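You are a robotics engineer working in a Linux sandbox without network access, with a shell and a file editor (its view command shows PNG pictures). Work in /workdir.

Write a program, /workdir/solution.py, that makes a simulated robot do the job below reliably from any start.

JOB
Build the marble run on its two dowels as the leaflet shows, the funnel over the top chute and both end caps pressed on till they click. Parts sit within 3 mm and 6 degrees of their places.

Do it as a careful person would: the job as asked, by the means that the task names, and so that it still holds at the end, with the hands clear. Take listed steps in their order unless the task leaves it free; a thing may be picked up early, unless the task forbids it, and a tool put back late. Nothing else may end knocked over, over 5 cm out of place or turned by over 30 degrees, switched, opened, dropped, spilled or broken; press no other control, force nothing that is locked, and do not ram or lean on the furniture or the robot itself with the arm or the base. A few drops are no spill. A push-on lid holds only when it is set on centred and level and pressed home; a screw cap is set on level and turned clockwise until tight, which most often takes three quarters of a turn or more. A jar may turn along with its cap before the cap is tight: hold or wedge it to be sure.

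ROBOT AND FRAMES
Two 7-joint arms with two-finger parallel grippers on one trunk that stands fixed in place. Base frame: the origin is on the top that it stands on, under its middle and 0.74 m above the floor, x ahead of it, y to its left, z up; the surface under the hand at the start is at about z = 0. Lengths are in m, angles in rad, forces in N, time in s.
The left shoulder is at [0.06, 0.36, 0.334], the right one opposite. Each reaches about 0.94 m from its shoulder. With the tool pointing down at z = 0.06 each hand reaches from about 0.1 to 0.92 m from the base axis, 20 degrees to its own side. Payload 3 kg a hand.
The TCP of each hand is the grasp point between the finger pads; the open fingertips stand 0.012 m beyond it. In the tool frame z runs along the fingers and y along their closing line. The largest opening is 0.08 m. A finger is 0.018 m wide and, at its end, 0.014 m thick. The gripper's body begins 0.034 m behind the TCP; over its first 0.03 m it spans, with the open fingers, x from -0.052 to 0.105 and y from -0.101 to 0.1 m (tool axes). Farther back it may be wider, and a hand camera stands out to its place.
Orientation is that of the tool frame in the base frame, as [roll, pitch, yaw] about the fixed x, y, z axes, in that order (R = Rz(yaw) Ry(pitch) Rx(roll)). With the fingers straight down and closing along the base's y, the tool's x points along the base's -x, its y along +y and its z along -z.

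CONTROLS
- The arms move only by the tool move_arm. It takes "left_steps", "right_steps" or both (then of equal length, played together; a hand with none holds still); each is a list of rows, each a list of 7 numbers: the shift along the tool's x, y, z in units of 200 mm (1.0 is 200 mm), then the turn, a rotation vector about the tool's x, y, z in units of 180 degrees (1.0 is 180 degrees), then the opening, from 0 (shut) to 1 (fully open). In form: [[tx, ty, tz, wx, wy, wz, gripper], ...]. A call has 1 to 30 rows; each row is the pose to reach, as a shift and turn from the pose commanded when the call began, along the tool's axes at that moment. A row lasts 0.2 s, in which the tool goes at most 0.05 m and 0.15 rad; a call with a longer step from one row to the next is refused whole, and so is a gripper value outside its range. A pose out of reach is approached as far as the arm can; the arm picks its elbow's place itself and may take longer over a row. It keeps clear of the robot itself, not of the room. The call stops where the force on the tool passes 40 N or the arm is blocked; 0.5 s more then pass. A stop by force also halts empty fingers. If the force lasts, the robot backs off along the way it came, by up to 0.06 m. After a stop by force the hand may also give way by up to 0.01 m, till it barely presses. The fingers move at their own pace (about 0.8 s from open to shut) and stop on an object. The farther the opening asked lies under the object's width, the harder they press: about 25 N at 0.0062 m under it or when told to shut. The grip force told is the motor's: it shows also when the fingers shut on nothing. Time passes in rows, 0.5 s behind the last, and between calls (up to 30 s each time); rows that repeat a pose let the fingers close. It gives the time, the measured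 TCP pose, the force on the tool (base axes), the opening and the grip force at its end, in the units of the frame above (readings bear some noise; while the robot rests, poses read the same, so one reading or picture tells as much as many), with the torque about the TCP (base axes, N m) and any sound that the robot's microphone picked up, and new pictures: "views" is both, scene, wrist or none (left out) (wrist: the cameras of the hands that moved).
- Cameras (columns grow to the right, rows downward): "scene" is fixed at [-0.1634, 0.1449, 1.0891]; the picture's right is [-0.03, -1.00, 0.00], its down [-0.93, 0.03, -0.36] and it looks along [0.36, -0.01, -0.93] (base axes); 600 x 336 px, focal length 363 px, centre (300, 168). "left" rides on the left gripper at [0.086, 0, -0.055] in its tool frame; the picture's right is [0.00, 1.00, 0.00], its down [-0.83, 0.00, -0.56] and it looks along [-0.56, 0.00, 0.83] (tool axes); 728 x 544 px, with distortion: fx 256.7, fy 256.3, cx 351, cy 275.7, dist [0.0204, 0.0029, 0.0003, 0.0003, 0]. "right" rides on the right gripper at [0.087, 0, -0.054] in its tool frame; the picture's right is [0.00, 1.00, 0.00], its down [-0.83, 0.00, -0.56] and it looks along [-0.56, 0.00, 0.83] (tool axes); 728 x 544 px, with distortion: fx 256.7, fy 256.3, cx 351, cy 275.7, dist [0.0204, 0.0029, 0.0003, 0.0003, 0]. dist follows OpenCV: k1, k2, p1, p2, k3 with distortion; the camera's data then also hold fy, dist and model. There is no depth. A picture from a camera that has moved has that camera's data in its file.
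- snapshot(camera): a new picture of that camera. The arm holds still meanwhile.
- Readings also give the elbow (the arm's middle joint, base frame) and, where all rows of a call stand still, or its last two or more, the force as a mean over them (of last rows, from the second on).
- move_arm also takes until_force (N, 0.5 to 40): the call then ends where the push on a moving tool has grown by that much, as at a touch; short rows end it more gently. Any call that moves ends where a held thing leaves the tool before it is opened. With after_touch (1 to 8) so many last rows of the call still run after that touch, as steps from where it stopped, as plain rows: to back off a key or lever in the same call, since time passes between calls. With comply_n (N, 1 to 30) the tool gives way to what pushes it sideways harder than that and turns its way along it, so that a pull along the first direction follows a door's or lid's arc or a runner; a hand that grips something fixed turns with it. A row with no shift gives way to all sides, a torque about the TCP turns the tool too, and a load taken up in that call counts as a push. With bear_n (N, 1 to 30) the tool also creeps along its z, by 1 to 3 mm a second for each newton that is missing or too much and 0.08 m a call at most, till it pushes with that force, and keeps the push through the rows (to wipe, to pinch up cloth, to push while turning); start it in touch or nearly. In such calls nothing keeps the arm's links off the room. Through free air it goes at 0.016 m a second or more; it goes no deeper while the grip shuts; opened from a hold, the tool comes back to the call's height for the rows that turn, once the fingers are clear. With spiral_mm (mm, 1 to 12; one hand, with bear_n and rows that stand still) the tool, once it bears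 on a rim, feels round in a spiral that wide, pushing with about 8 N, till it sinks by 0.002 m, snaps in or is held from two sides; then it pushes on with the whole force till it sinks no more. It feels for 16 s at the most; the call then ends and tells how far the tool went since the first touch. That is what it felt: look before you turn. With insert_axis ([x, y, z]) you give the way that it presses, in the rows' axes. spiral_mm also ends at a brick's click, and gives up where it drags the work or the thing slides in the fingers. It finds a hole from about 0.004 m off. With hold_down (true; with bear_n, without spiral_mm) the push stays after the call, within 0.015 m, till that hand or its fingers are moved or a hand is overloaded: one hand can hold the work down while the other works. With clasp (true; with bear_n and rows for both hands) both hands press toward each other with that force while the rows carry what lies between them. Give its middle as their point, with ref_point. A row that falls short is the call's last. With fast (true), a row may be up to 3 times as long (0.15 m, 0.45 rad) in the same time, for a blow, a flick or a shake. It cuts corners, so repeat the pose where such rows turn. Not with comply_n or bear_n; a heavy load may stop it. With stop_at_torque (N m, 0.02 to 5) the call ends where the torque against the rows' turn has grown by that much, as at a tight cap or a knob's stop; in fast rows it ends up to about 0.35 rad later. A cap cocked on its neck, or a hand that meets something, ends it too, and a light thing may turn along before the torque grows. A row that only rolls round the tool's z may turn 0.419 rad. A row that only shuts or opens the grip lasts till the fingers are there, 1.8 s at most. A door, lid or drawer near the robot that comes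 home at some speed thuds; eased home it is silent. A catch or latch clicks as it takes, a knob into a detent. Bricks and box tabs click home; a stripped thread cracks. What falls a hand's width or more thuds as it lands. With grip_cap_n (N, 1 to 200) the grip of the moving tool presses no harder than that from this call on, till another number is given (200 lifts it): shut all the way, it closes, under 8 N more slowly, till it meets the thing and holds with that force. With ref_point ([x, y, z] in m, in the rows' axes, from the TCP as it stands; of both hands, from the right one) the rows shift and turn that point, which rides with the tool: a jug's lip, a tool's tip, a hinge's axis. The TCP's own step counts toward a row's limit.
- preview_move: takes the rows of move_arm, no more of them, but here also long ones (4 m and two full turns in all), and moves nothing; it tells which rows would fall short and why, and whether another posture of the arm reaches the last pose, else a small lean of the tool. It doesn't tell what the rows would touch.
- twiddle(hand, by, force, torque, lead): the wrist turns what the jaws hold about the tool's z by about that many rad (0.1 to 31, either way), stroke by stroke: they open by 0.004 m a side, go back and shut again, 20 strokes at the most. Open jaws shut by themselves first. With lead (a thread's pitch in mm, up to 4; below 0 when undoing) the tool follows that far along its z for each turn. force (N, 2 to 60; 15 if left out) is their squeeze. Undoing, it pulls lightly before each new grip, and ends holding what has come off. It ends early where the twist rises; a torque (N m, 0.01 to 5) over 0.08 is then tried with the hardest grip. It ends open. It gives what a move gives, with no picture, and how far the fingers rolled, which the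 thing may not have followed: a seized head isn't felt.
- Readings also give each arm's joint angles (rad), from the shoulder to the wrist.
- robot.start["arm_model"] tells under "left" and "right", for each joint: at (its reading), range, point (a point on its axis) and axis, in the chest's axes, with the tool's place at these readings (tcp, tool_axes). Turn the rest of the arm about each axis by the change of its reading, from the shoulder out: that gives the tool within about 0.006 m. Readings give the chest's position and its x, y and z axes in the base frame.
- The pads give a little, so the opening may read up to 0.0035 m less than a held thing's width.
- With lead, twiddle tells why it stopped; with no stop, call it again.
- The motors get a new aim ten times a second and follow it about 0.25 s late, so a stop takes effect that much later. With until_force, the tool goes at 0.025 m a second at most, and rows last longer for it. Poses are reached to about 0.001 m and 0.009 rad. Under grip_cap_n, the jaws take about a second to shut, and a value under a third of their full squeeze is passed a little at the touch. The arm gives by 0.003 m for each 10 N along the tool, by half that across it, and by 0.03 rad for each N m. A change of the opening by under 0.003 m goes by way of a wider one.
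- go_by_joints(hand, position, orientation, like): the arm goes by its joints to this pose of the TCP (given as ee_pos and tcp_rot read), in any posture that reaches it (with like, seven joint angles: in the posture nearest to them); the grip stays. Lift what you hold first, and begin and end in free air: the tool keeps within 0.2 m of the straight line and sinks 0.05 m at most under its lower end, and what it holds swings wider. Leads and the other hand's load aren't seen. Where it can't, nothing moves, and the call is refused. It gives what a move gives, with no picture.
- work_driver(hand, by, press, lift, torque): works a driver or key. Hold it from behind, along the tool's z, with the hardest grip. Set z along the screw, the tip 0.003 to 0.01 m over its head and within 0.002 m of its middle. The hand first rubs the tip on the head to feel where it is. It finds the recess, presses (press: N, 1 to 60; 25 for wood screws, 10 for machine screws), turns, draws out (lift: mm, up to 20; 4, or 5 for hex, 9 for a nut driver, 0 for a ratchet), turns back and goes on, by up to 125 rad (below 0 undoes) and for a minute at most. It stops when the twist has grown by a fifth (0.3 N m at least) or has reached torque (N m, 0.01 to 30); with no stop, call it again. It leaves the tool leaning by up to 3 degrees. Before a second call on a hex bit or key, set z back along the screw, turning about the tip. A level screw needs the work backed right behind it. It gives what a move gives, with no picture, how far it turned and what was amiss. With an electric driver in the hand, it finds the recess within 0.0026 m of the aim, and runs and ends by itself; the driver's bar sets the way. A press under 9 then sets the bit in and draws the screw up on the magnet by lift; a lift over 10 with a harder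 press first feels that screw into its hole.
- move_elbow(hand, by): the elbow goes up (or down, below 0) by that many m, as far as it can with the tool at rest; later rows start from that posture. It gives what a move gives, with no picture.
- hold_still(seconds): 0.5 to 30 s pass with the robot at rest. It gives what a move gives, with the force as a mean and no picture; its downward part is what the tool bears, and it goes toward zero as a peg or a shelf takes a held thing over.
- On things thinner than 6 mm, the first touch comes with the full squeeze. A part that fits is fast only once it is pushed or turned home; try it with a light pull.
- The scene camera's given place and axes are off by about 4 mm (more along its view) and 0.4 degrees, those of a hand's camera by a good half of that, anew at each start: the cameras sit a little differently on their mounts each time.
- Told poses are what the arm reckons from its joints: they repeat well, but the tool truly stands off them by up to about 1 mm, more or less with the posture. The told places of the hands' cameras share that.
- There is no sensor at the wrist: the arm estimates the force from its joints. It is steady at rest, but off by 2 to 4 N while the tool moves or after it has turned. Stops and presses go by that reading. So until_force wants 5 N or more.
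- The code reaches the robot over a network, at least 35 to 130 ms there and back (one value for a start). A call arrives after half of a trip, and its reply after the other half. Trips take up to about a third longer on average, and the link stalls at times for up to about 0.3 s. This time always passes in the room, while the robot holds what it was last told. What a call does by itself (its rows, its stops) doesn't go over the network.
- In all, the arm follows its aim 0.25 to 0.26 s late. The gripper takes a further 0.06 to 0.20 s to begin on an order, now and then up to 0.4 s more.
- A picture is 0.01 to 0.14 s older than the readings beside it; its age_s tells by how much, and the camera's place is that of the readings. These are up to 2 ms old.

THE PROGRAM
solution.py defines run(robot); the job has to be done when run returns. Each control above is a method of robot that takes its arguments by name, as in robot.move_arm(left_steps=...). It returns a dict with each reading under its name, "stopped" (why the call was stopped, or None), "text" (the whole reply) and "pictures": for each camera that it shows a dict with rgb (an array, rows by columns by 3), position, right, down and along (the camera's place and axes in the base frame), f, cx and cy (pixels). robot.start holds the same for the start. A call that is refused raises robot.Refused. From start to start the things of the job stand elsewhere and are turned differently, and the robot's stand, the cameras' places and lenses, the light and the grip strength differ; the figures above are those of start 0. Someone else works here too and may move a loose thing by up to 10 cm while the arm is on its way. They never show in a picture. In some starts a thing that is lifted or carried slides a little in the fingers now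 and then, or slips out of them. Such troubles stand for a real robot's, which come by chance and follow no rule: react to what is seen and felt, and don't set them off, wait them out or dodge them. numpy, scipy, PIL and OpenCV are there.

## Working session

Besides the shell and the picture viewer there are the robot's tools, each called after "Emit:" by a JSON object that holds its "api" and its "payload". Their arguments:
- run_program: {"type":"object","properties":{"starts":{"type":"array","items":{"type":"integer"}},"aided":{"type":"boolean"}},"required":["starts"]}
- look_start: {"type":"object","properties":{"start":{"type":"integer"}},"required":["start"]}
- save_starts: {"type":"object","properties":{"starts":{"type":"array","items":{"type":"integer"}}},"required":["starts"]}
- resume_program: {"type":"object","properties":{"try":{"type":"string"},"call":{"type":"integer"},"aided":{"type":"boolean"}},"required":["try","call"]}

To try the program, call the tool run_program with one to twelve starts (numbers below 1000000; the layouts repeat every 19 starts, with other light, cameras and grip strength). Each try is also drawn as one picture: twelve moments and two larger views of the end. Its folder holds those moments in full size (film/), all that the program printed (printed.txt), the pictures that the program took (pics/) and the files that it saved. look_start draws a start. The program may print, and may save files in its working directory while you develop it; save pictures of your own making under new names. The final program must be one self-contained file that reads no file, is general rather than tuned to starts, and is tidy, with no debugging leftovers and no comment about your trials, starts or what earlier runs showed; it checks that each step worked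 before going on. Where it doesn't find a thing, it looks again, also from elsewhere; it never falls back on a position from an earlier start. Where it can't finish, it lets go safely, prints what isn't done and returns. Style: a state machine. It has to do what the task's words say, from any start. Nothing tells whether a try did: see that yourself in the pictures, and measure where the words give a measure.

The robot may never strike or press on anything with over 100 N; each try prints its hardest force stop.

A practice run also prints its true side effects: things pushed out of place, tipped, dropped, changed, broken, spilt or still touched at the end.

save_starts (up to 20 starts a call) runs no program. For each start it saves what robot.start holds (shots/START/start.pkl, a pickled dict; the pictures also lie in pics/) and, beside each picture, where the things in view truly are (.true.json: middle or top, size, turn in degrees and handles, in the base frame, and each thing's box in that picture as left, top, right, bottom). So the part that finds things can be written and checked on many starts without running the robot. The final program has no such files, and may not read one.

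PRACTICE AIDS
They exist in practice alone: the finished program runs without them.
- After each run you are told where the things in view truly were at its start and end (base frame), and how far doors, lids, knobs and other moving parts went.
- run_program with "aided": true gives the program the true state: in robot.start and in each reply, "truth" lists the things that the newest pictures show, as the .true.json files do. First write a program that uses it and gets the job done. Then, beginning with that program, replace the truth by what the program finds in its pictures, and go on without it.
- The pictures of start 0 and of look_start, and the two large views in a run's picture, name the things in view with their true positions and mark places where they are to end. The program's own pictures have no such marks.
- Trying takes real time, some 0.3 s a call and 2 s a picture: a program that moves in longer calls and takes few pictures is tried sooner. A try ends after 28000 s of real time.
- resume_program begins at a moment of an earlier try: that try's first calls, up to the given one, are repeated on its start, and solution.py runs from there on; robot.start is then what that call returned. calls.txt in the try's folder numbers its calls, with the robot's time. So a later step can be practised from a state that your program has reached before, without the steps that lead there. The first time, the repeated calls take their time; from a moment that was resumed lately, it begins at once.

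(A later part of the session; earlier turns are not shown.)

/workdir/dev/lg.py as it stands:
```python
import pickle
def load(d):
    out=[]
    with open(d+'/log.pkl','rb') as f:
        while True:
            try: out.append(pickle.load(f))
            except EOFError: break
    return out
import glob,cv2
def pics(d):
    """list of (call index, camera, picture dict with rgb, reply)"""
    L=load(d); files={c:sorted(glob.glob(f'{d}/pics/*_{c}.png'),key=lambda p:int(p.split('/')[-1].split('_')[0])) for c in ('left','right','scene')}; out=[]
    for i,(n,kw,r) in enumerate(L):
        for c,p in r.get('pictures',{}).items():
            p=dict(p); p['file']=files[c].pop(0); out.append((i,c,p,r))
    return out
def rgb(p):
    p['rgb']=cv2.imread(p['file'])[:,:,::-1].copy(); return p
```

```bash
cd /workdir/dev; cat dv.py t10.py t11.py exp_survey.py; head -60 all_layouts.txt; ls ../runs ../shots
```

```text
# dev helpers on top of the real code
import glob,pickle,time,os
_here=os.path.dirname(os.path.abspath(__file__))
for _f in sorted(glob.glob(_here+'/src/*.py')): exec(compile(open(_f).read(),_f,'exec'))
exec(open(_here+'/notes.py').read())
import lg
np.set_printoptions(precision=2,suppress=True,linewidth=200)
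class FakeArm(Arm):
    def __init__(s,side,start=None):
        s.side=side; s.mount=np.eye(4); s.reply=start; s.parked=False
        if start: s.chain=Chain(start,side); s.aim=s.pose
def mkview(p,r,arm):
    arm.reply=r; return View(p,arm)
def load_views(d,first=1):
    P=lg.pics(d); st=P[0][3]; arms={s:FakeArm(s,st) for s in ('left','right')}; vs=[]; L=lg.load(d)
    for i,c,p,r in P:
        if i>=first and c!='scene':
            j=i
            while c+'_ee_pos' not in L[j][2]: j-=1
            v=mkview(lg.rgb(p),L[j][2],arms[c]); v.call=i; vs.append(v)
    return vs,arms,st
def show(v,parts,P=None,half=None,out=400,others=(),gain=1.3,draw=True):
    if P is None: P=parts[0].middle
    if half is None: half=norm(parts[0].shape.high-parts[0].shape.low)*0.6
    e=v.camera[:3,3]; z=P-e; dist=norm(z); z=z/dist; x=unit(np.cross(z,Z)); y=np.cross(z,x)
    g=(np.arange(out)+0.5)/out*2-1
    uv=v.project(P+half*(g[None,:,None]*x+g[:,None,None]*y)).astype(np.float32)
    im=np.clip(cv2.remap(v.rgb[:,:,::-1].copy(),uv,None,cv2.INTER_CUBIC)*gain,0,255).astype(np.uint8)
    for p in parts if draw else ():
        q=apply(p.pose,v.edges(p,others)[:,:3])-e; s=dist/(q@z)
        for u,w in np.c_[(q@x*s/half+1)/2*out-.5,(q@y*s/half+1)/2*out-.5]:
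            if abs(u)<1e4 and abs(w)<1e4: cv2.circle(im,(int(round(u*16)),int(round(w*16))),16,(255,0,255) if p.shape.colour in('green','teal') else (0,255,0),-1,cv2.LINE_AA,4)
    return im
def grid(ims,n,name='/tmp/a.png'):
    ims=list(ims)
    while len(ims)%n: ims.append(ims[0]*0)
    cv2.imwrite(name,np.vstack([np.hstack(ims[k:k+n]) for k in range(0,len(ims),n)]))
def label(im,t):
    cv2.putText(im,t,(3,14),0,0.45,(0,0,0),3); cv2.putText(im,t,(3,14),0,0.45,(0,255,255),1); return im
def desc(p):
    e=Rotation.from_matrix(p.pose[:3,:3]).as_euler('xyz')/DEG
    return f"{p.shape.name:13s} {np.round(p.pose[:3,3]/MM,1)} {np.round(e,1)} {p.score:.2f}"
def views005():
    out=pickle.load(open(_here+'/../runs/005_start0/views.pkl','rb')); x=np.load(_here+'/fix005.npy'); a=FakeArm('right'); a.mount=nudged(np.eye(4),x[:6])
    vs=[mkview(r['pictures']['right'],r,a) for n,r in out]
    for v,e in zip(vs,x[6:].reshape(-1,6)): v.told=pose(v.told[:3,3]+e[:3],turn(e[3:])@v.told[:3,:3])
    return vs
def rundir(k): return glob.glob(f'{_here}/../runs/0[01][089]_start{k+19}')[0]
def truth_of(d):
    out={}
    for n,kw,r in lg.load(d):
        for t in r.get('truth') or []:
            if 'centre' in t: out.setdefault((t['name'],tuple(t['centre'])),t)
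    return list(out.values())
def layout(k):
    f=f'{_here}/layouts.pkl'
    if not os.path.exists(f):
        import json
        L=[]
        for j in range(19):
            T={(t['name'],tuple(t['centre'])):t for t in truth_of(rundir(j))}
            L.append(list(T.values()))
        pickle.dump(L,open(f,'wb'))
    return pickle.load(open(f,'rb'))[k%19]
KIND={'catch cup':CUP,'short spacer':SHORT,'medium spacer':MEDIUM,'long spacer':LONG,'marble chute':CHUTE,'marble funnel':FUNNEL,'red end cap':CAP,'marble run base':BASE}
def true_part(t):
    s=KIND[t['name']]; R=turn(t['yaw']*DEG*Z)@turn(t['tilt']*DEG*Y*(-1 if s is CHUTE else 1))
    return Part(s,pose(np.array(t['centre'])-R@s.middle,R))
def true_parts(k): return [true_part(t) for t in layout(k) if t['name'] in KIND]
def survey_views(k):
    vs,arms,st=load_views(rundir(k)); M=pickle.load(open(_here+'/mounts.pkl','rb'))
    for s,a in arms.items(): a.mount=M.get((k,s),np.eye(4))
    return vs,arms,st
def why(b,part=None):
    step=b.step; shape=step.shape
    for part in [part] if part else [p for p in b.loose if p.shape is shape]:
      for arm in b.arms:
        rel=b.relief(arm,part); turns=spins(15) if shape.round else [np.eye(4)]; o=''
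        for G,c in grasps(shape):
            P=[lifted_off(T,part) for s in turns for T in [part.pose@s@G] if T[2,2]<-.45 and abs(T[2,1])<.4]
            if not P: continue
            Q=b.base.pose@step.at(step.release)@np.array(turns)@G; op=grip_opening(shape)
            o+=f"\n  {_tool(G)}: pick {pose_costs(arm,np.array(P),op,rel,0).min():.1f} ({max(rel.clearance(apply(T,HAND)) for T in P)*1000:.0f},{max(rel.clearance(apply(T,fingers(op)),0) for T in P)*1000:.0f}) place {pose_costs(arm,Q,op,rel,-.002).min():.1f} ({max(rel.clearance(apply(T,HAND)) for T in Q)*1000:.0f})"
        print(arm.side,desc(part),o)
def relief_pic(rel):
    H=rel.grown[::-1,::-1,0]; im=cv2.applyColorMap(np.clip(H*2000+10,0,255).astype(np.uint8),cv2.COLORMAP_TURBO); im[H==0]=0; return im
from dv import *
import sys
for k in map(int,sys.argv[1:]):
    vs,arms,st=survey_views(k); tp=true_parts(k); o=f'{k:2d}'; t=time.time()
    for s in (BASE,CHUTE,FUNNEL,CUP,CAP,SHORT,MEDIUM,LONG):
        T=[p for p in tp if p.shape is s]; F=find(s,len(T)+1,vs); o+=f' |{s.name[:3]}'
        for f in F:
            d=min(norm(f.middle-p.middle)+(0 if s.round else .02*norm(f.pose[:2,0]-p.pose[:2,0])) for p in T)/MM
            o+=f' {f.score*100:.0f}'+('x' if d>8 else f'({d:.0f})' if d>2.5 else '')
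    print(o,f'{time.time()-t:.0f}s',flush=True)
from dv import *
import sys
class R: pass
def offline(k):
    vs,arms,st=survey_views(k); r=R(); r.start=st; b=Builder(r); b.take_stock(vs); return b
_note=note
if __name__=="__main__":
  for k in map(int,sys.argv[1:]):
    note=lambda *a:None; b=offline(k); note=_note
    while b.done<13:
        t=time.time(); b.choose(); b.loose.remove(min(b.loose,key=lambda p:norm(p.middle-b.plan.part.middle))); b.done+=1; print(round(time.time()-t,1),end=' ')

LOOKOUTS = {"right": [(0.48, 0.06, 190, -15), (0.29, 0.10, 200, -25), (0.22, -0.05, 180, -20), (0.44, -0.06, 290, -10),
                      (0.31, -0.18, 250, -25), (0.44, -0.18, 170, -25), (0.50, -0.38, 180, -12), (0.37, -0.38, 150, -25)],
            "left": [(0.30, 0.66, 200, -25), (0.46, 0.63, 180, -20), (0.36, 0.50, 180, -28), (0.49, 0.40, 170, -15),
                     (0.47, 0.20, 120, -10), (0.37, 0.28, 70, -5), (0.29, 0.16, 180, -25)]}
def run(robot):
    np.set_printoptions(precision=2)
    arms={s:Arm(robot,s) for s in ('left','right')}
    for a in arms.values(): a.move(shifted(a.aim,min(0.5-a.aim[0,3],0)*X))
    for s,o in (('right','left'),('left','right')):
        arms[o].park(); a=arms[s]
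        print('park',arms[o].joints,arms[o].chain.solve(arms[o].aim[None]),(arms[o].pose-arms[o].aim)[:3,3]*1000)
        for n,(x,y,yaw,pitch) in enumerate(LOOKOUTS[s]):
            T=pose([x,y,TRAVEL_Z],tool_down(yaw*DEG,pitch*DEG))
            a.look(a.sweep([T]) if n else a.way_to(T))
            print(s,a.joints,'canon',a.chain.solve(T[None]),(a.pose-T)[:3,3]*1000)
--- 0 [0.3772, 0.4942, 0.2873] [3.142, 0.0, 3.14] [0.4847, 0.0175, 0.3498] [-3.141, 0.0, 3.142] [-0.1634  0.1449  1.0891] [-0.0, -0.0001, 0.3341]
   catch cup [0.094, -0.013, 0.009] 116.0 0 [0.03, 0.03, 0.018]
   chute rest [0.369, 0.334, 0.022] -83.0 0 [0.13, 0.26, 0.044]
   long spacer [0.587, -0.21, 0.036] -59.0 0 [0.02, 0.02, 0.072]
   long spacer [0.598, -0.151, 0.036] -106.0 0 [0.02, 0.02, 0.072]
   marble chute [0.369, 0.334, 0.034] -173.0 0 [0.246, 0.028, 0.044]
   marble chute [0.375, 0.287, 0.034] -173.0 0 [0.246, 0.028, 0.044]
   marble chute [0.412, 0.471, 0.013] -12.0 7 [0.246, 0.028, 0.044]
   marble funnel [0.246, -0.156, 0.018] -53.0 14 [0.082, 0.052, 0.038]
   marble run base [0.365, 0.095, 0.123] -90.0 0 [0.28, 0.11, 0.246]
   marble run leaflet [0.629, 0.095, 0.133] -90.0 0 [0.42, 0.193, 0.265]
   medium spacer [0.196, 0.07, 0.024] 163.0 0 [0.02, 0.02, 0.048]
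   red end cap [0.467, 0.05, 0.007] 144.0 0 [0.028, 0.028, 0.013]
   red end cap [0.477, 0.12, 0.007] 174.0 0 [0.028, 0.028, 0.013]
   short spacer [0.224, 0.147, 0.012] 57.0 0 [0.02, 0.02, 0.024]
   short spacer [0.266, -0.015, 0.012] -46.0 0 [0.02, 0.02, 0.024]
   short spacer [0.502, -0.029, 0.012] 147.0 0 [0.02, 0.02, 0.024]
--- 1 [0.4037, 0.537, 0.2781] [-3.142, 0.0, 3.141] [0.6318, 0.0758, 0.2443] [3.141, 0.0, 3.141] [-0.0948 -0.0062  0.8937] [0.0, -0.0003, 0.3341]
   catch cup [0.253, 0.066, 0.009] 34.0 0 [0.03, 0.03, 0.018]
   chute rest [0.38, 0.272, 0.022] -90.0 0 [0.13, 0.26, 0.044]
   long spacer [0.341, -0.269, 0.036] 90.0 0 [0.02, 0.02, 0.072]
   long spacer [0.572, -0.194, 0.036] -51.0 0 [0.02, 0.02, 0.072]
   marble chute [0.38, 0.224, 0.034] -180.0 0 [0.246, 0.028, 0.044]
   marble chute [0.38, 0.272, 0.034] -180.0 0 [0.246, 0.028, 0.044]
   marble chute [0.446, 0.381, 0.013] 3.0 7 [0.246, 0.028, 0.044]
   marble funnel [0.222, -0.218, 0.016] -140.0 18 [0.082, 0.052, 0.038]
   marble run base [0.365, 0.045, 0.123] -90.0 0 [0.28, 0.11, 0.246]
   marble run leaflet [0.622, 0.095, 0.133] -90.0 0 [0.42, 0.193, 0.265]
   medium spacer [0.278, -0.101, 0.024] -56.0 0 [0.02, 0.02, 0.048]
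   red end cap [0.239, 0.146, 0.007] 159.0 0 [0.028, 0.028, 0.013]
   red end cap [0.461, 0.068, 0.007] 101.0 0 [0.028, 0.028, 0.013]
   short spacer [0.13, -0.098, 0.012] 94.0 0 [0.02, 0.02, 0.024]
   short spacer [0.47, -0.003, 0.012] -109.0 0 [0.02, 0.02, 0.024]
   short spacer [0.561, -0.216, 0.009] 41.0 90 [0.02, 0.02, 0.024]
--- 2 [0.4013, 0.5386, 0.2594] [-3.142, 0.0, -3.142] [0.527, 0.0818, 0.3176] [3.142, 0.0, -3.14] [0.0593 0.1742 1.0229] [-0.0001, -0.0002, 0.3342]
   catch cup [0.226, 0.089, 0.009] -26.0 0 
   chute rest [0.358, 0.304, 0.022] -74.0 0 
   long spacer [0.287, -0.165, 0.04] 151.0 0 
   long spacer [0.484, -0.076, 0.036] 172.0 0 
   marble chute [0.306, 0.385, 0.017] -6.0 9 
   marble chute [0.358, 0.304, 0.034] -164.0 0 
   marble chute [0.371, 0.258, 0.034] -164.0 0 
   marble funnel [0.129, -0.065, 0.014] -141.0 14 
   marble run base [0.365, 0.045, 0.123] -90.0 0 [0.28, 0.11, 0.246]
   marble run leaflet [0.623, 0.051, 0.133] -91.0 0 
   medium spacer [0.435, -0.129, 0.024] 90.0 0 
   red end cap [0.259, 0.023, 0.007] 60.0 0 
   red end cap [0.469, 0.016, 0.007] -172.0 0 
   short spacer [0.474, 0.166, 0.012] -139.0 0 
   short spacer [0.478, 0.063, 0.012] 104.0 0 
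   short spacer [0.486, 0.115, 0.012] -126.0 0 
--- 3 [0.3602, 0.4551, 0.2855] [3.141, 0.0, 3.142] [0.5545, 0.0766, 0.3255] [3.142, 0.0, -3.141] [0.0053 1.1335 0.6189] [0.0001, -0.0, 0.3341]
   catch cup [0.256, 0.334, 0.009] -60.0 0 
   chute rest [0.251, 0.571, 0.022] -89.0 0 
   long spacer [0.468, 0.385, 0.036] 159.0 0 
   long spacer [0.599, 0.092, 0.036] 172.0 0 
   marble chute [0.182, 0.674, 0.016] -161.0 15 
   marble chute [0.251, 0.571, 0.034] -179.0 0 
   marble chute [0.252, 0.523, 0.034] -179.0 0 
   marble funnel [0.283, 0.096, 0.023] 69.0 0 
../runs:
002_start3
003_start0
004_start0
005_start0
006_start0
007_start0
008_start19
009_start20
009_start21
009_start22
009_start23
009_start24
009_start25
009_start26
009_start27
009_start28
010_start29
010_start30
010_start31
010_start32
010_start33
010_start34
010_start35
010_start36
010_start37
011_start30

../shots:
0
1
10
11
12
13
14
15
16
17
18
2
3
4
5
6
7
8
9
```

View /workdir/start0/pics/000_scene.png

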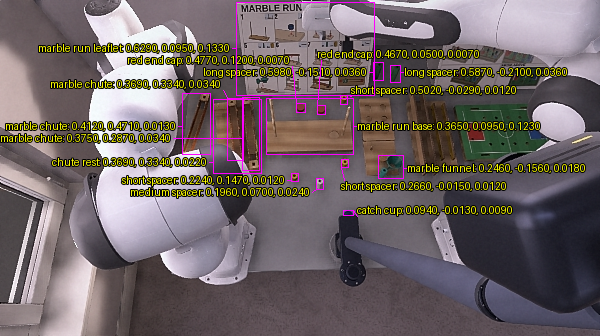

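```bash
cd /workdir/dev; cat > build.sh <<'E'
#!/bin/sh
cd /workdir/dev; cat src/*.py notes.py rec.py > ../solution.py; python -m py_compile ../solution.py && echo built
E
chmod +x build.sh; ./build.sh; timeout 500 python t11.py 2 2>&1 | tail -20
```

```text
built
[] found long spacer [485.6 -75.7  37. ] [ 0.1 -0.2 -0. ] sc 0.69
[] found long spacer [ 288.6 -164.5   39.4] [ 0.  -0.3 -0. ] sc 0.65
[] found funnel [130.4 -64.2  13.3] [   3.7   13.5 -141. ] sc 0.52
[] found end cap [260.3  24.2   6.3] [-0.1 -0.1  0. ] sc 0.70
[] found end cap [469.8  17.1   6.9] [-0.1  0.  -0. ] sc 0.66
[] STEP 0 left cup cost 7.3 pick [227  90  21] yaw 120 pitch -20 grasp [ 0  0 20] yaw 0 pitch -20 spin 45
1.0 [] STEP 1 right medium spacer cost 2.2 pick [ 436 -129   40] yaw 180 pitch 0 grasp [ 0  0 39] yaw 0 pitch -0 spin -30
0.8 [] STEP 2 right short spacer cost 2.6 pick [487 116  18] yaw 195 pitch 10 grasp [ 0  0 17] yaw 0 pitch 10 spin 90
1.5 [] STEP 3 right chute cost 7.8 pick [378 311  41] yaw 196 pitch 0 grasp [90  0  4] yaw 0 pitch -0 spin 0
1.5 [] STEP 4 right short spacer cost 6.9 pick [479  64  18] yaw 195 pitch -10 grasp [ 0  0 17] yaw 0 pitch -10 spin -30
0.8 [] STEP 5 left long spacer cost 0.2 pick [ 288 -165   66] yaw 105 pitch 0 grasp [ 0  0 63] yaw 0 pitch -0 spin -150
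0.9 [] STEP 6 left chute cost 5.5 pick [410 270  43] yaw 196 pitch 0 grasp [70  0  7] yaw 0 pitch -0 spin 0
0.6 [] STEP 7 right long spacer cost 0.9 pick [486 -76  64] yaw 210 pitch 0 grasp [ 0  0 63] yaw 360 pitch 0 spin -30
0.5 Traceback (most recent call last):
  File "/workdir/dev/t11.py", line 11, in <module>
    t=time.time(); b.choose(); b.loose.remove(min(b.loose,key=lambda p:norm(p.middle-b.plan.part.middle))); b.done+=1; print(round(time.time()-t,1),end=' ')
                   ~~~~~~~~^^
  File "/workdir/dev/src/90_machine.py", line 71, in choose
    raise Trouble(f"no way to take the {self.step.shape.name}")
dv.Trouble: no way to take the short spacer
```

Emit:
{"api": "run_program", "payload": {"starts": [19,21,23], "aided": true}}

```text
start 19: the program crashed; ended at 83 s after 24 calls; force stops 0; side effects: none; picture: runs/012_start19/film.png
truly, at the start (base frame, m): catch cup middle [0.094, -0.013, 0.009], turned 116.0 degrees; short spacer middle [0.266, -0.015, 0.012], turned -46.0 degrees; medium spacer middle [0.196, 0.07, 0.024], turned 163.0 degrees; marble chute middle [0.412, 0.471, 0.013], turned -12.0 degrees; short spacer middle [0.502, -0.029, 0.012], turned 148.0 degrees; long spacer middle [0.598, -0.151, 0.036], turned -106.0 degrees; marble chute middle [0.369, 0.335, 0.034], turned -173.0 degrees; short spacer middle [0.224, 0.147, 0.012], turned 57.0 degrees; long spacer middle [0.587, -0.21, 0.036], turned -59.0 degrees; marble chute middle [0.375, 0.287, 0.034], turned -173.0 degrees; marble funnel middle [0.246, -0.156, 0.018], turned -53.0 degrees; red end cap middle [0.477, 0.12, 0.007], turned 174.0 degrees; red end cap middle [0.467, 0.05, 0.007], turned 144.0 degrees; marble run leaflet middle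 [0.629, 0.095, 0.133], turned -90.0 degrees; marble run base middle [0.365, 0.095, 0.123], turned -90.0 degrees; chute rest middle [0.369, 0.335, 0.022], turned -83.0 degrees
truly, at the end (base frame, m): catch cup middle [0.094, -0.013, 0.009], turned 116.0 degrees; short spacer middle [0.266, -0.015, 0.012], turned -46.0 degrees; medium spacer middle [0.196, 0.07, 0.024], turned 163.0 degrees; marble chute middle [0.412, 0.471, 0.013], turned -12.0 degrees; short spacer middle [0.502, -0.029, 0.012], turned 148.0 degrees; long spacer middle [0.598, -0.151, 0.036], turned -106.0 degrees; marble chute middle [0.369, 0.335, 0.034], turned -173.0 degrees; short spacer middle [0.224, 0.147, 0.012], turned 57.0 degrees; long spacer middle [0.587, -0.21, 0.036], turned -59.0 degrees; marble chute middle [0.375, 0.287, 0.034], turned -173.0 degrees; marble funnel middle [0.246, -0.156, 0.018], turned -53.0 degrees; red end cap middle [0.477, 0.12, 0.007], turned 174.0 degrees; red end cap middle [0.467, 0.05, 0.007], turned 144.0 degrees; end rail middle [0.365, -0.361, 0.02], turned 0.0 degrees; long rail middle [0.365, -0.293, 0.027], turned 0.0 degrees; end rail middle [0.365, -0.327, 0.02], turned 0.0 degrees
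                                                                                                                                                                                                                                                                                                                                                                                                                                                                                                                                                                                                                                                                                                                                                                                                                                                                                                                                                                                                                                                                                                                                                                                                                                                                                                                                                                                                                                                                                                                                                                                                                                                                                                                                                                                                                                                                                                                                                                                                                                       
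Traceback (most recent call last):
  File "solution.py", line 1283, in run
    try: _run(REC)
         ~~~~^^^^^
  File "solution.py", line 1235, in run
    state = state()
  File "solution.py", line 1140, in choose
    raise Trouble(f"no way to take the {self.step.shape.name}")
<run_path>.Trouble: no way to take the cup

start 21: the program crashed; ended at 146 s after 37 calls; force stops 0; side effects: none; picture: runs/012_start21/film.png
truly, at the start (base frame, m): catch cup middle [0.226, 0.089, 0.009], turned -26.0 degrees; short spacer middle [0.478, 0.063, 0.012], turned 104.0 degrees; medium spacer middle [0.435, -0.129, 0.024], turned 90.0 degrees; marble chute middle [0.306, 0.385, 0.017], turned -6.0 degrees; short spacer middle [0.474, 0.166, 0.012], turned -139.0 degrees; long spacer middle [0.287, -0.165, 0.04], turned 151.0 degrees; marble chute middle [0.358, 0.304, 0.034], turned -164.0 degrees; short spacer middle [0.486, 0.115, 0.012], turned -126.0 degrees; long spacer middle [0.484, -0.076, 0.036], turned 172.0 degrees; marble chute middle [0.371, 0.258, 0.034], turned -164.0 degrees; marble funnel middle [0.129, -0.065, 0.014], turned -141.0 degrees; red end cap middle [0.469, 0.016, 0.007], turned -172.0 degrees; red end cap middle [0.259, 0.023, 0.007], turned 60.0 degrees; marble run leaflet middle [0.623, 0.051, 0.133], turned -91.0 degrees; marble run base middle [0.365, 0.045, 0.123], turned -90.0 degrees; chute rest middle [0.358, 0.304, 0.022], turned -74.0 degrees
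truly, at the end (base frame, m): catch cup middle [0.42, 0.046, 0.033], turned -119.0 degrees; short spacer middle [0.478, 0.063, 0.012], turned 104.0 degrees; medium spacer middle [0.435, -0.129, 0.024], turned 90.0 degrees; marble chute middle [0.306, 0.385, 0.017], turned -6.0 degrees; short spacer middle [0.474, 0.166, 0.012], turned -139.0 degrees; long spacer middle [0.287, -0.165, 0.04], turned 151.0 degrees; marble chute middle [0.358, 0.304, 0.034], turned -164.0 degrees; short spacer middle [0.486, 0.115, 0.012], turned -126.0 degrees; long spacer middle [0.484, -0.076, 0.036], turned 172.0 degrees; marble chute middle [0.371, 0.258, 0.034], turned -164.0 degrees; marble funnel middle [0.129, -0.065, 0.014], turned -141.0 degrees; red end cap middle [0.469, 0.016, 0.007], turned -172.0 degrees; red end cap middle [0.259, 0.023, 0.007], turned 60.0 degrees; marble run base middle [0.365, 0.045, 0.123], turned -90.0 degrees; spacer rack middle [0.346, -0.188, 0.015], turned -95.0 degrees; marble run leaflet middle [0.623, 0.051, 0.133], turned -91.0 degrees
                                                                                                                                                                                                                                                                                                                                                                                                                                                                                                                                                                                                                                                                                                                                                                                                                                                                                                                                                                                                                                                                                                                                                                                                                                                                                                                                                                    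                                                                                                                                                                                                                                                                                       
Traceback (most recent call last):
  File "solution.py", line 1283, in run
    try: _run(REC)
         ~~~~^^^^^
  File "solution.py", line 1235, in run
    state = state()
  File "solution.py", line 1188, in carry
    view = arm.look(arm.way_to(shifted(over, 0.02 * Z if shape is CUP else aside)))
  File "solution.py", line 284, in look
    self.follow(path + path[-1:] * 4, views="wrist")
    ~~~~~~~~~~~^^^^^^^^^^^^^^^^^^^^^^^^^^^^^^^^^^^^^
  File "solution.py", line 232, in follow
    raise Trouble(stopped or f"the {self.side} hand fell short of its pose")
<run_path>.Trouble: stopped in row 3 (left hand): the held thing left the tool; the commanded pose is now the measured one

start 23: the program crashed; ended at 144 s after 37 calls; force stops 1, the hardest at 40 N; side effects: run base is still touched; run cup is still touched; picture: runs/012_start23/film.png
truly, at the start (base frame, m): catch cup middle [0.265, 0.019, 0.009], turned -37.0 degrees; short spacer middle [0.307, -0.22, 0.016], turned -79.0 degrees; medium spacer middle [0.196, -0.242, 0.024], turned -110.0 degrees; marble chute middle [0.361, 0.343, 0.034], turned -168.0 degrees; short spacer middle [0.143, -0.223, 0.012], turned 177.0 degrees; long spacer middle [0.488, -0.083, 0.036], turned -155.0 degrees; marble chute middle [0.37, 0.296, 0.034], turned -168.0 degrees; short spacer middle [0.47, -0.027, 0.012], turned -138.0 degrees; long spacer middle [0.287, -0.137, 0.04], turned -176.0 degrees; marble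 chute middle [0.185, 0.194, 0.013], turned 85.0 degrees; marble funnel middle [0.2, -0.131, 0.014], turned -56.0 degrees; red end cap middle [0.25, 0.148, 0.007], turned 153.0 degrees; red end cap middle [0.152, -0.04, 0.007], turned -68.0 degrees; marble run leaflet middle [0.629, 0.045, 0.133], turned -90.0 degrees; marble run base middle [0.365, 0.045, 0.123], turned -90.0 degrees; chute rest middle [0.37, 0.296, 0.022], turned -78.0 degrees
truly, at the end (base frame, m): catch cup middle [0.365, -0.037, 0.188], turned 172.0 degrees; short spacer middle [0.307, -0.22, 0.016], turned -79.0 degrees; medium spacer middle [0.196, -0.242, 0.024], turned -110.0 degrees; marble chute middle [0.361, 0.343, 0.034], turned -168.0 degrees; short spacer middle [0.143, -0.223, 0.012], turned 177.0 degrees; long spacer middle [0.488, -0.083, 0.036], turned -155.0 degrees; marble chute middle [0.37, 0.296, 0.034], turned -168.0 degrees; short spacer middle [0.47, -0.027, 0.012], turned -138.0 degrees; long spacer middle [0.287, -0.137, 0.04], turned -176.0 degrees; marble chute middle [0.185, 0.194, 0.013], turned 85.0 degrees; marble funnel middle [0.2, -0.131, 0.014], turned -56.0 degrees; red end cap middle [0.25, 0.148, 0.007], turned 153.0 degrees; red end cap middle [0.152, -0.04, 0.007], turned -68.0 degrees; marble run base middle [0.366, 0.045, 0.123], turned -90.0 degrees; spacer rack middle [0.365, -0.185, 0.015], turned -90.0 degrees; marble run leaflet middle [0.629, 0.045, 0.133], turned -90.0 degrees
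                                                                                                                                                                                                                                                                                                                                                                                                                                                                                                                                                                                                                                                                                                                                                                                                                                                                                                                                                                                                                                                                                                                                                                                                                                                                                                                                                                                                                                                                                                                                                                                                 
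Traceback (most recent call last):
  File "solution.py", line 1283, in run
    try: _run(REC)
         ~~~~^^^^^
  File "solution.py", line 1235, in run
    state = state()
  File "solution.py", line 1188, in carry
    view = arm.look(arm.way_to(shifted(over, 0.02 * Z if shape is CUP else aside)))
  File "solution.py", line 284, in look
    self.follow(path + path[-1:] * 4, views="wrist")
    ~~~~~~~~~~~^^^^^^^^^^^^^^^^^^^^^^^^^^^^^^^^^^^^^
  File "solution.py", line 232, in follow
    raise Trouble(stopped or f"the {self.side} hand fell short of its pose")
<run_path>.Trouble: stopped in row 22 (left hand): the force on the tool passed its limit at 40 N (the readings are from after the stop); the commanded pose is now the measured one
```

```bash
cd /workdir/runs; for d in 012_start19 012_start21 012_start23; do echo == $d; grep -v '^ *$' $d/printed.txt | grep -v -e '^  File' -e '^    ' | cut -c1-250; done
```

```text
== 012_start19
[24] found base [364.9  95.2 123.5] [ -0.  -0. -90.] sc 0.58
[24] found cup [ 94.2 -13.6  10.1] [ 0.1 -0.4 -0. ] sc 0.54 <err [ 0.2 -0.6  1.1] y116 t0>
[24] found medium spacer [195.5  69.6  24. ] [0.2 0.3 0. ] sc 0.65 <err [-0.5 -0.4  0. ] y163 t0>
[24] found short spacer [223.7 146.6  11.8] [-0.   0.1 -0. ] sc 0.65 <err [-0.3 -0.4 -0.2] y57 t0>
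[24] found short spacer [266.5 -15.   11.9] [0.  0.2 0. ] sc 0.65 <err [ 0.5 -0.  -0.1] y-46 t0>
[24] found short spacer [502.2 -29.5  12.5] [ 0.2 -0.1 -0. ] sc 0.63 <err [ 0.2 -0.5  0.5] y148 t0>
[24] found chute [368.6 334.2  34.8] [  -0.9   -0.1 -173.2] sc 0.56 <err [-0.4 -0.8  0.8] y-173 t0>
[24] found chute [374.2 286.7  33.8] [  -1.1   -0.1 -173.1] sc 0.53 <err [-0.8 -0.3 -0.2] y-173 t0>
[24] found chute [411.7 470.1  14.3] [ -1.1  -6.9 -11.9] sc 0.48 <err [-0.3 -0.9  1.3] y-12 t7>
[24] found long spacer [ 586.5 -210.4   36.8] [-0.2 -0.2  0. ] sc 0.68 <err [-0.5 -0.4  0.8] y-59 t0>
[24] found long spacer [ 597.6 -151.3   36.9] [ 0.1 -0.4 -0. ] sc 0.55 <err [-0.4 -0.3  0.9] y-106 t0>
[24] found funnel [ 245.7 -156.7   17.2] [ -3.7  14.4 -53.5] sc 0.57 <err [-0.3 -0.7 -0.8] y-53 t14>
[24] found end cap [467.1  49.7   6.2] [-0.1 -0.1  0. ] sc 0.67 <err [ 0.1 -0.3 -0.8] y144 t0>
[24] found end cap [476.5 119.2   5.7] [-0.1 -0.   0. ] sc 0.65 <err [-0.5 -0.8 -1.3] y174 t0>
real 89 cpu 20
Traceback (most recent call last):
<run_path>.Trouble: no way to take the cup
== 012_start21
[24] found base [365.6  45.7 123.8] [  0.    0.  -89.9] sc 0.58
[24] found cup [226.8  89.4   8.7] [0.2 0.  0. ] sc 0.61 <err [ 0.8  0.4 -0.3] y-26 t0>
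[24] found medium spacer [ 436.1 -128.8   24.7] [0.2 0.1 0. ] sc 0.66 <err [1.1 0.2 0.7] y90 t0>
[24] found short spacer [479.2  63.9  13. ] [ 0.1 -0.2 -0. ] sc 0.62 <err [1.2 0.9 1. ] y104 t0>
[24] found short spacer [486.8 115.7  12.9] [-0.1 -0.2  0. ] sc 0.62 <err [0.8 0.7 0.9] y-126 t0>
[24] found short spacer [474.8 166.5  12.5] [-0.1 -0.1  0. ] sc 0.58 <err [0.8 0.5 0.5] y-139 t0>
[24] found chute [358.5 305.1  33.7] [  -0.7    0.2 -163.9] sc 0.54 <err [ 0.5  1.1 -0.3] y-164 t0>
[24] found chute [306.6 386.1  17. ] [-0.8 -8.8 -5.7] sc 0.50 <err [0.6 1.1 0. ] y-6 t9>
[24] found chute [371.7 258.9  34. ] [  -0.9    0.1 -163.9] sc 0.50 <err [ 0.7  0.9 -0. ] y-164 t0>
[24] found long spacer [485.6 -75.6  36.5] [ 0.3 -0.4 -0. ] sc 0.69 <err [1.6 0.4 0.5] y172 t0>
[24] found long spacer [ 288.7 -164.6   39. ] [ 0.2 -0.5 -0. ] sc 0.64 <err [ 1.7  0.4 -1. ] y151 t0>
[24] found funnel [130.2 -64.4  13.7] [   2.9   13.7 -141.5] sc 0.51 <err [ 1.2  0.6 -0.3] y-141 t14>
[24] found end cap [260.4  24.    6.2] [-0.2 -0.1  0. ] sc 0.73 <err [ 1.4  1.  -0.8] y60 t0>
[24] found end cap [469.6  16.8   6.6] [-0.1 -0.   0. ] sc 0.64 <err [ 0.6  0.8 -0.4] y-172 t0>
[24] STEP 0 left cup cost 7.3 pick [227  89  20] yaw 120 pitch -20 grasp [ 0  0 20] yaw 0 pitch -20 spin 45
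[30] close cup [225.7  89.5   8.6] [ -0.1  -0.2 120. ] sc 0.47 <err [-0.3  0.5 -0.4] y-26 t0> [-1.1  0.  -0. ]
[32] at pick [-0.3 -0.3  0. ] 40.00
[33] grip 29.00 [-0.1, -1.5, 0.0]
  [36] move_arm heard: thud
  [37] move_arm stopped in row 3 (left hand): the held thing left the tool; the commanded pose is now the measured one
real 127 cpu 18
Traceback (most recent call last):
<run_path>.Trouble: stopped in row 3 (left hand): the held thing left the tool; the commanded pose is now the measured one
== 012_start23
[24] found base [365.2  45.2 123.7] [  0.   -0.  -89.9] sc 0.59
[24] found cup [265.9  18.4   8.7] [ 0.2 -0.  -0. ] sc 0.57 <err [ 0.9 -0.6 -0.3] y-37 t0>
[24] found medium spacer [ 196.6 -242.    23.8] [ 0.3 -0.  -0. ] sc 0.71 <err [ 0.6  0.  -0.2] y-110 t0>
[24] found short spacer [ 143.3 -223.7   11.5] [-0.   0.1 -0. ] sc 0.70 <err [ 0.3 -0.7 -0.5] y177 t0>
[24] found short spacer [ 307.6 -220.1   15.9] [0.1 0.1 0. ] sc 0.67 <err [ 0.6 -0.1 -0.1] y-79 t0>
[24] found short spacer [470.5 -26.7  13.1] [ 0.1 -0.  -0. ] sc 0.63 <err [0.5 0.3 1.1] y-138 t0>
[24] found chute [360.  342.4  34.5] [  -0.6    0.3 -168.1] sc 0.58 <err [-1.  -0.6  0.5] y-168 t0>
[24] found chute [369.8 295.5  34.2] [  -0.     0.1 -168.1] sc 0.55 <err [-0.2 -0.5  0.2] y-168 t0>
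[24] found chute [184.5 194.4  14. ] [-0.1 -7.2 85.4] sc 0.51 <err [-0.5  0.4  1. ] y85 t7>
[24] found long spacer [ 287.6 -137.1   39.2] [0.  0.1 0. ] sc 0.76 <err [ 0.6 -0.1 -0.8] y-176 t0>
[24] found long spacer [488.4 -83.2  36.6] [ 0.4 -0.3 -0. ] sc 0.69 <err [ 0.4 -0.2  0.6] y-155 t0>
[24] found funnel [ 200.6 -130.9   13.1] [  6.2  13.7 -56.7] sc 0.58 <err [ 0.6  0.1 -0.9] y-56 t14>
[24] found end cap [151.8 -40.3   5.5] [-0.1 -0.   0. ] sc 0.72 <err [-0.2 -0.3 -1.5] y-68 t0>
[24] found end cap [249.6 148.2   6.1] [ 0.  -0.1 -0. ] sc 0.70 <err [-0.4  0.2 -0.9] y153 t0>
[24] STEP 0 left cup cost 7.1 pick [266  18  20] yaw 0 pitch -35 grasp [ 0  0 20] yaw 0 pitch -35 spin -60
[31] close cup [264.8  19.4   8.8] [0.2 0.  0. ] sc 0.69 <err [-0.2  0.4 -0.2] y-37 t0> [-1.1  1.   0.1]
[33] at pick [-0.1 -0.2 -0. ] 40.00
[34] grip 28.80 [-0.6, -0.5, -1.0]
  [37] move_arm stopped in row 22 (left hand): the force on the tool passed its limit at 40 N (the readings are from after the stop); the commanded pose is now the measured one
real 132 cpu 17
Traceback (most recent call last):
<run_path>.Trouble: stopped in row 22 (left hand): the force on the tool passed its limit at 40 N (the readings are from after the stop); the commanded pose is now the measured one
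```

View /workdir/runs/012_start23/film.png

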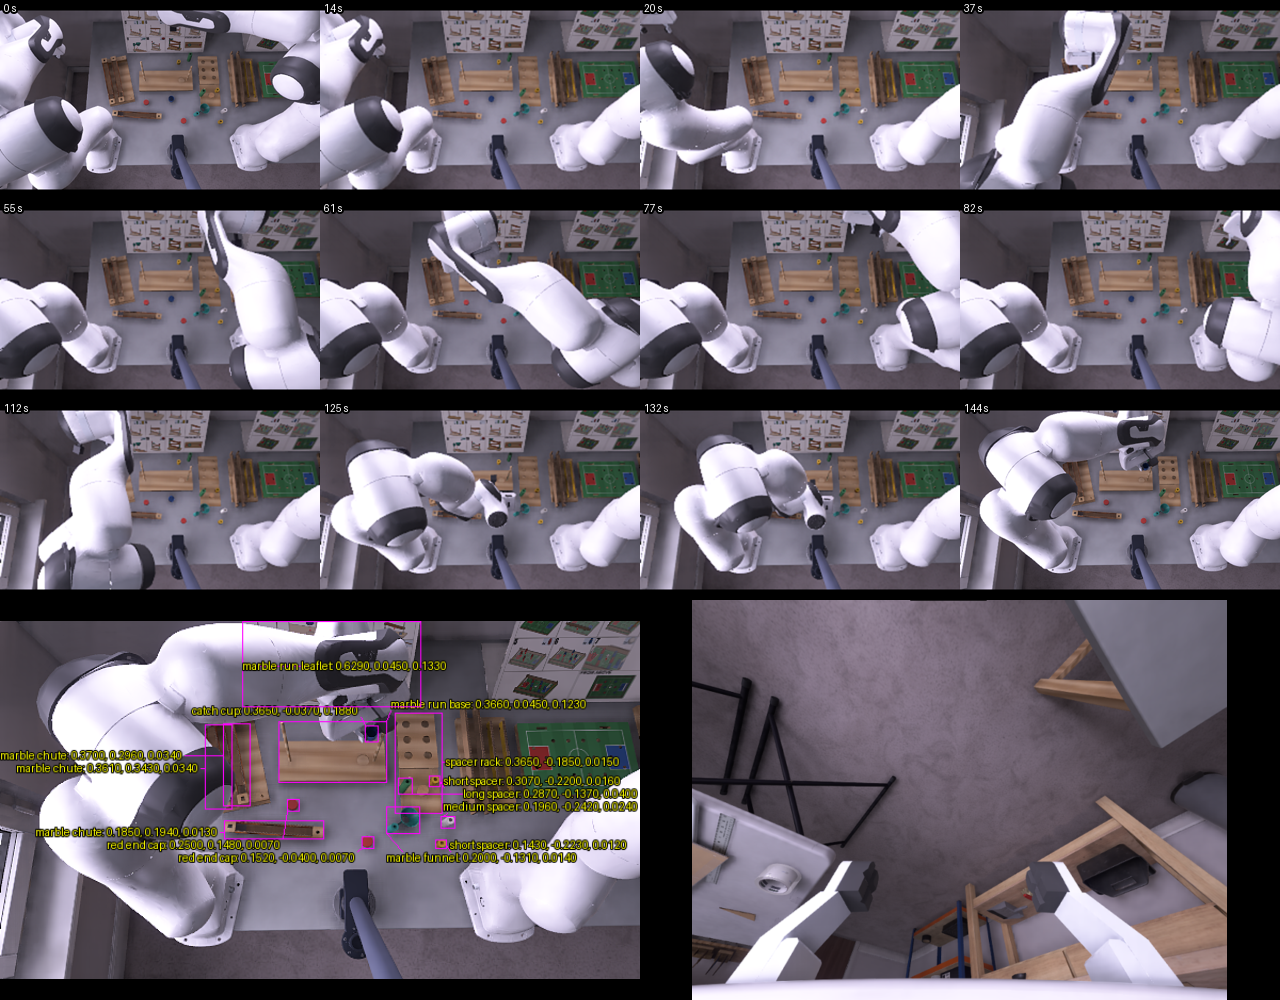

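View /workdir/runs/012_start21/film.png

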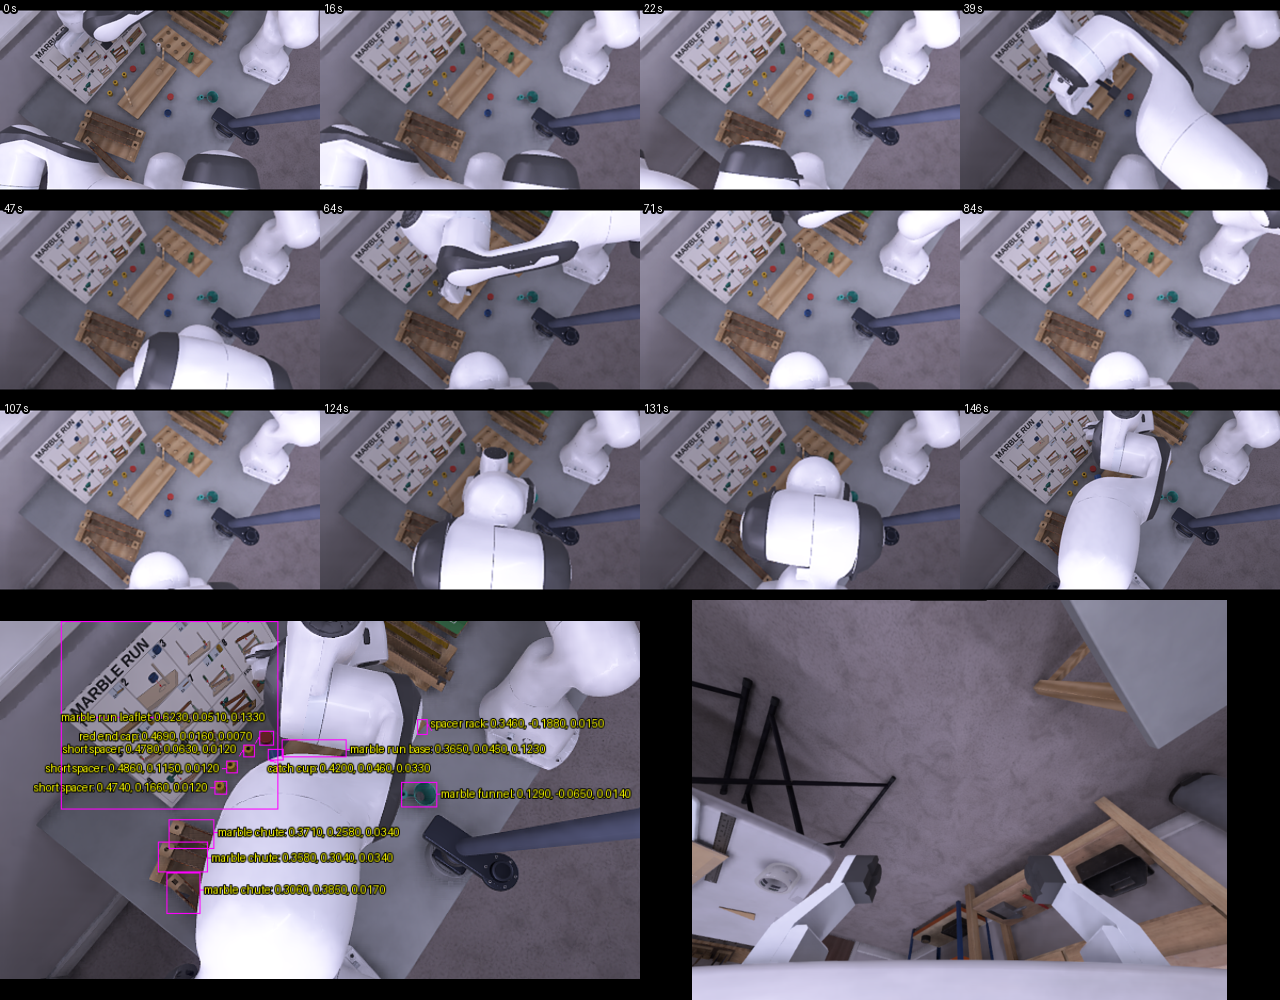

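```bash
cd /workdir/dev; tail -6 ../runs/012_start21/calls.txt | cut -c1-300; python - <<'E'
import lg
L=lg.load('../runs/012_start21')
for i in range(33,len(L)):
    n,kw,r=L[i]; print(i,n,len(kw.get('left_steps',[])),r['time_s'],r['left_ee_pos'],r['left_gripper_width'],r['left_gripper_force'],r['left_force'],r['stopped'])
print(L[36][2]['text'])
E
```

```text
32 128.3 s move_arm
33 129.7 s move_arm
34 131.2 s move_arm
35 137.8 s move_arm
36 144.6 s move_arm
37 145.8 s move_arm
33 move_arm 3 129.7 [0.2255, 0.0891, 0.0198] 0.029 37.1 [-0.1, -1.5, 0.0] None
34 move_arm 4 131.2 [0.2258, 0.0898, 0.0499] 0.029 36.9 [0.5, -2.2, -2.2] None
35 move_arm 30 137.8 [0.3623, 0.0402, 0.3399] 0.029 36.8 [-1.1, 0.0, -1.6] None
36 move_arm 30 144.6 [0.3659, -0.0362, 0.3404] 0.0288 0.1 [-2.9, 1.2, -0.6] None
37 move_arm 12 145.8 [0.3657, -0.0359, 0.3296] 0.0 29.0 [-2.0, -1.3, -0.4] stopped in row 3 (left hand): the held thing left the tool; the commanded pose is now the measured one
time_s: 144.6
left_ee_pos: [0.3659, -0.0362, 0.3404]
left_tcp_rot: [3.142, -0.232, -0.784]
left_force: [-2.9, 1.2, -0.6]
left_moment: [-0.24, -0.17, -0.29]
left_gripper_width: 0.0288
left_gripper_force: 0.1
left_joint angles: [1.321, -0.274, -0.387, 2.395, -0.197, 0.78, -2.864]
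left_elbow: [0.0871, 0.3789, 0.659]
right_ee_pos: [-0.2989, -0.6625, 0.3397]
right_tcp_rot: [-3.14, -0.002, 0.7]
right_force: [1.6, 1.8, 2.8]
right_moment: [-0.2, -0.38, 0.39]
right_gripper_width: 0.0801
right_gripper_force: 0.1
right_joint angles: [-2.288, -0.241, -0.145, 2.313, -0.042, 1.068, 0.033]
right_elbow: [0.0481, -0.3549, 0.66]
left joints allow a turn about the tool's z of: [1.396, -5.061]
chest position: [-0.0, -0.0, 0.3339]
chest axes: [[1.0, 0.0, 0.0], [0.0, 1.0, 0.0], [0.0, 0.0, 1.0]]
heard: thud
```

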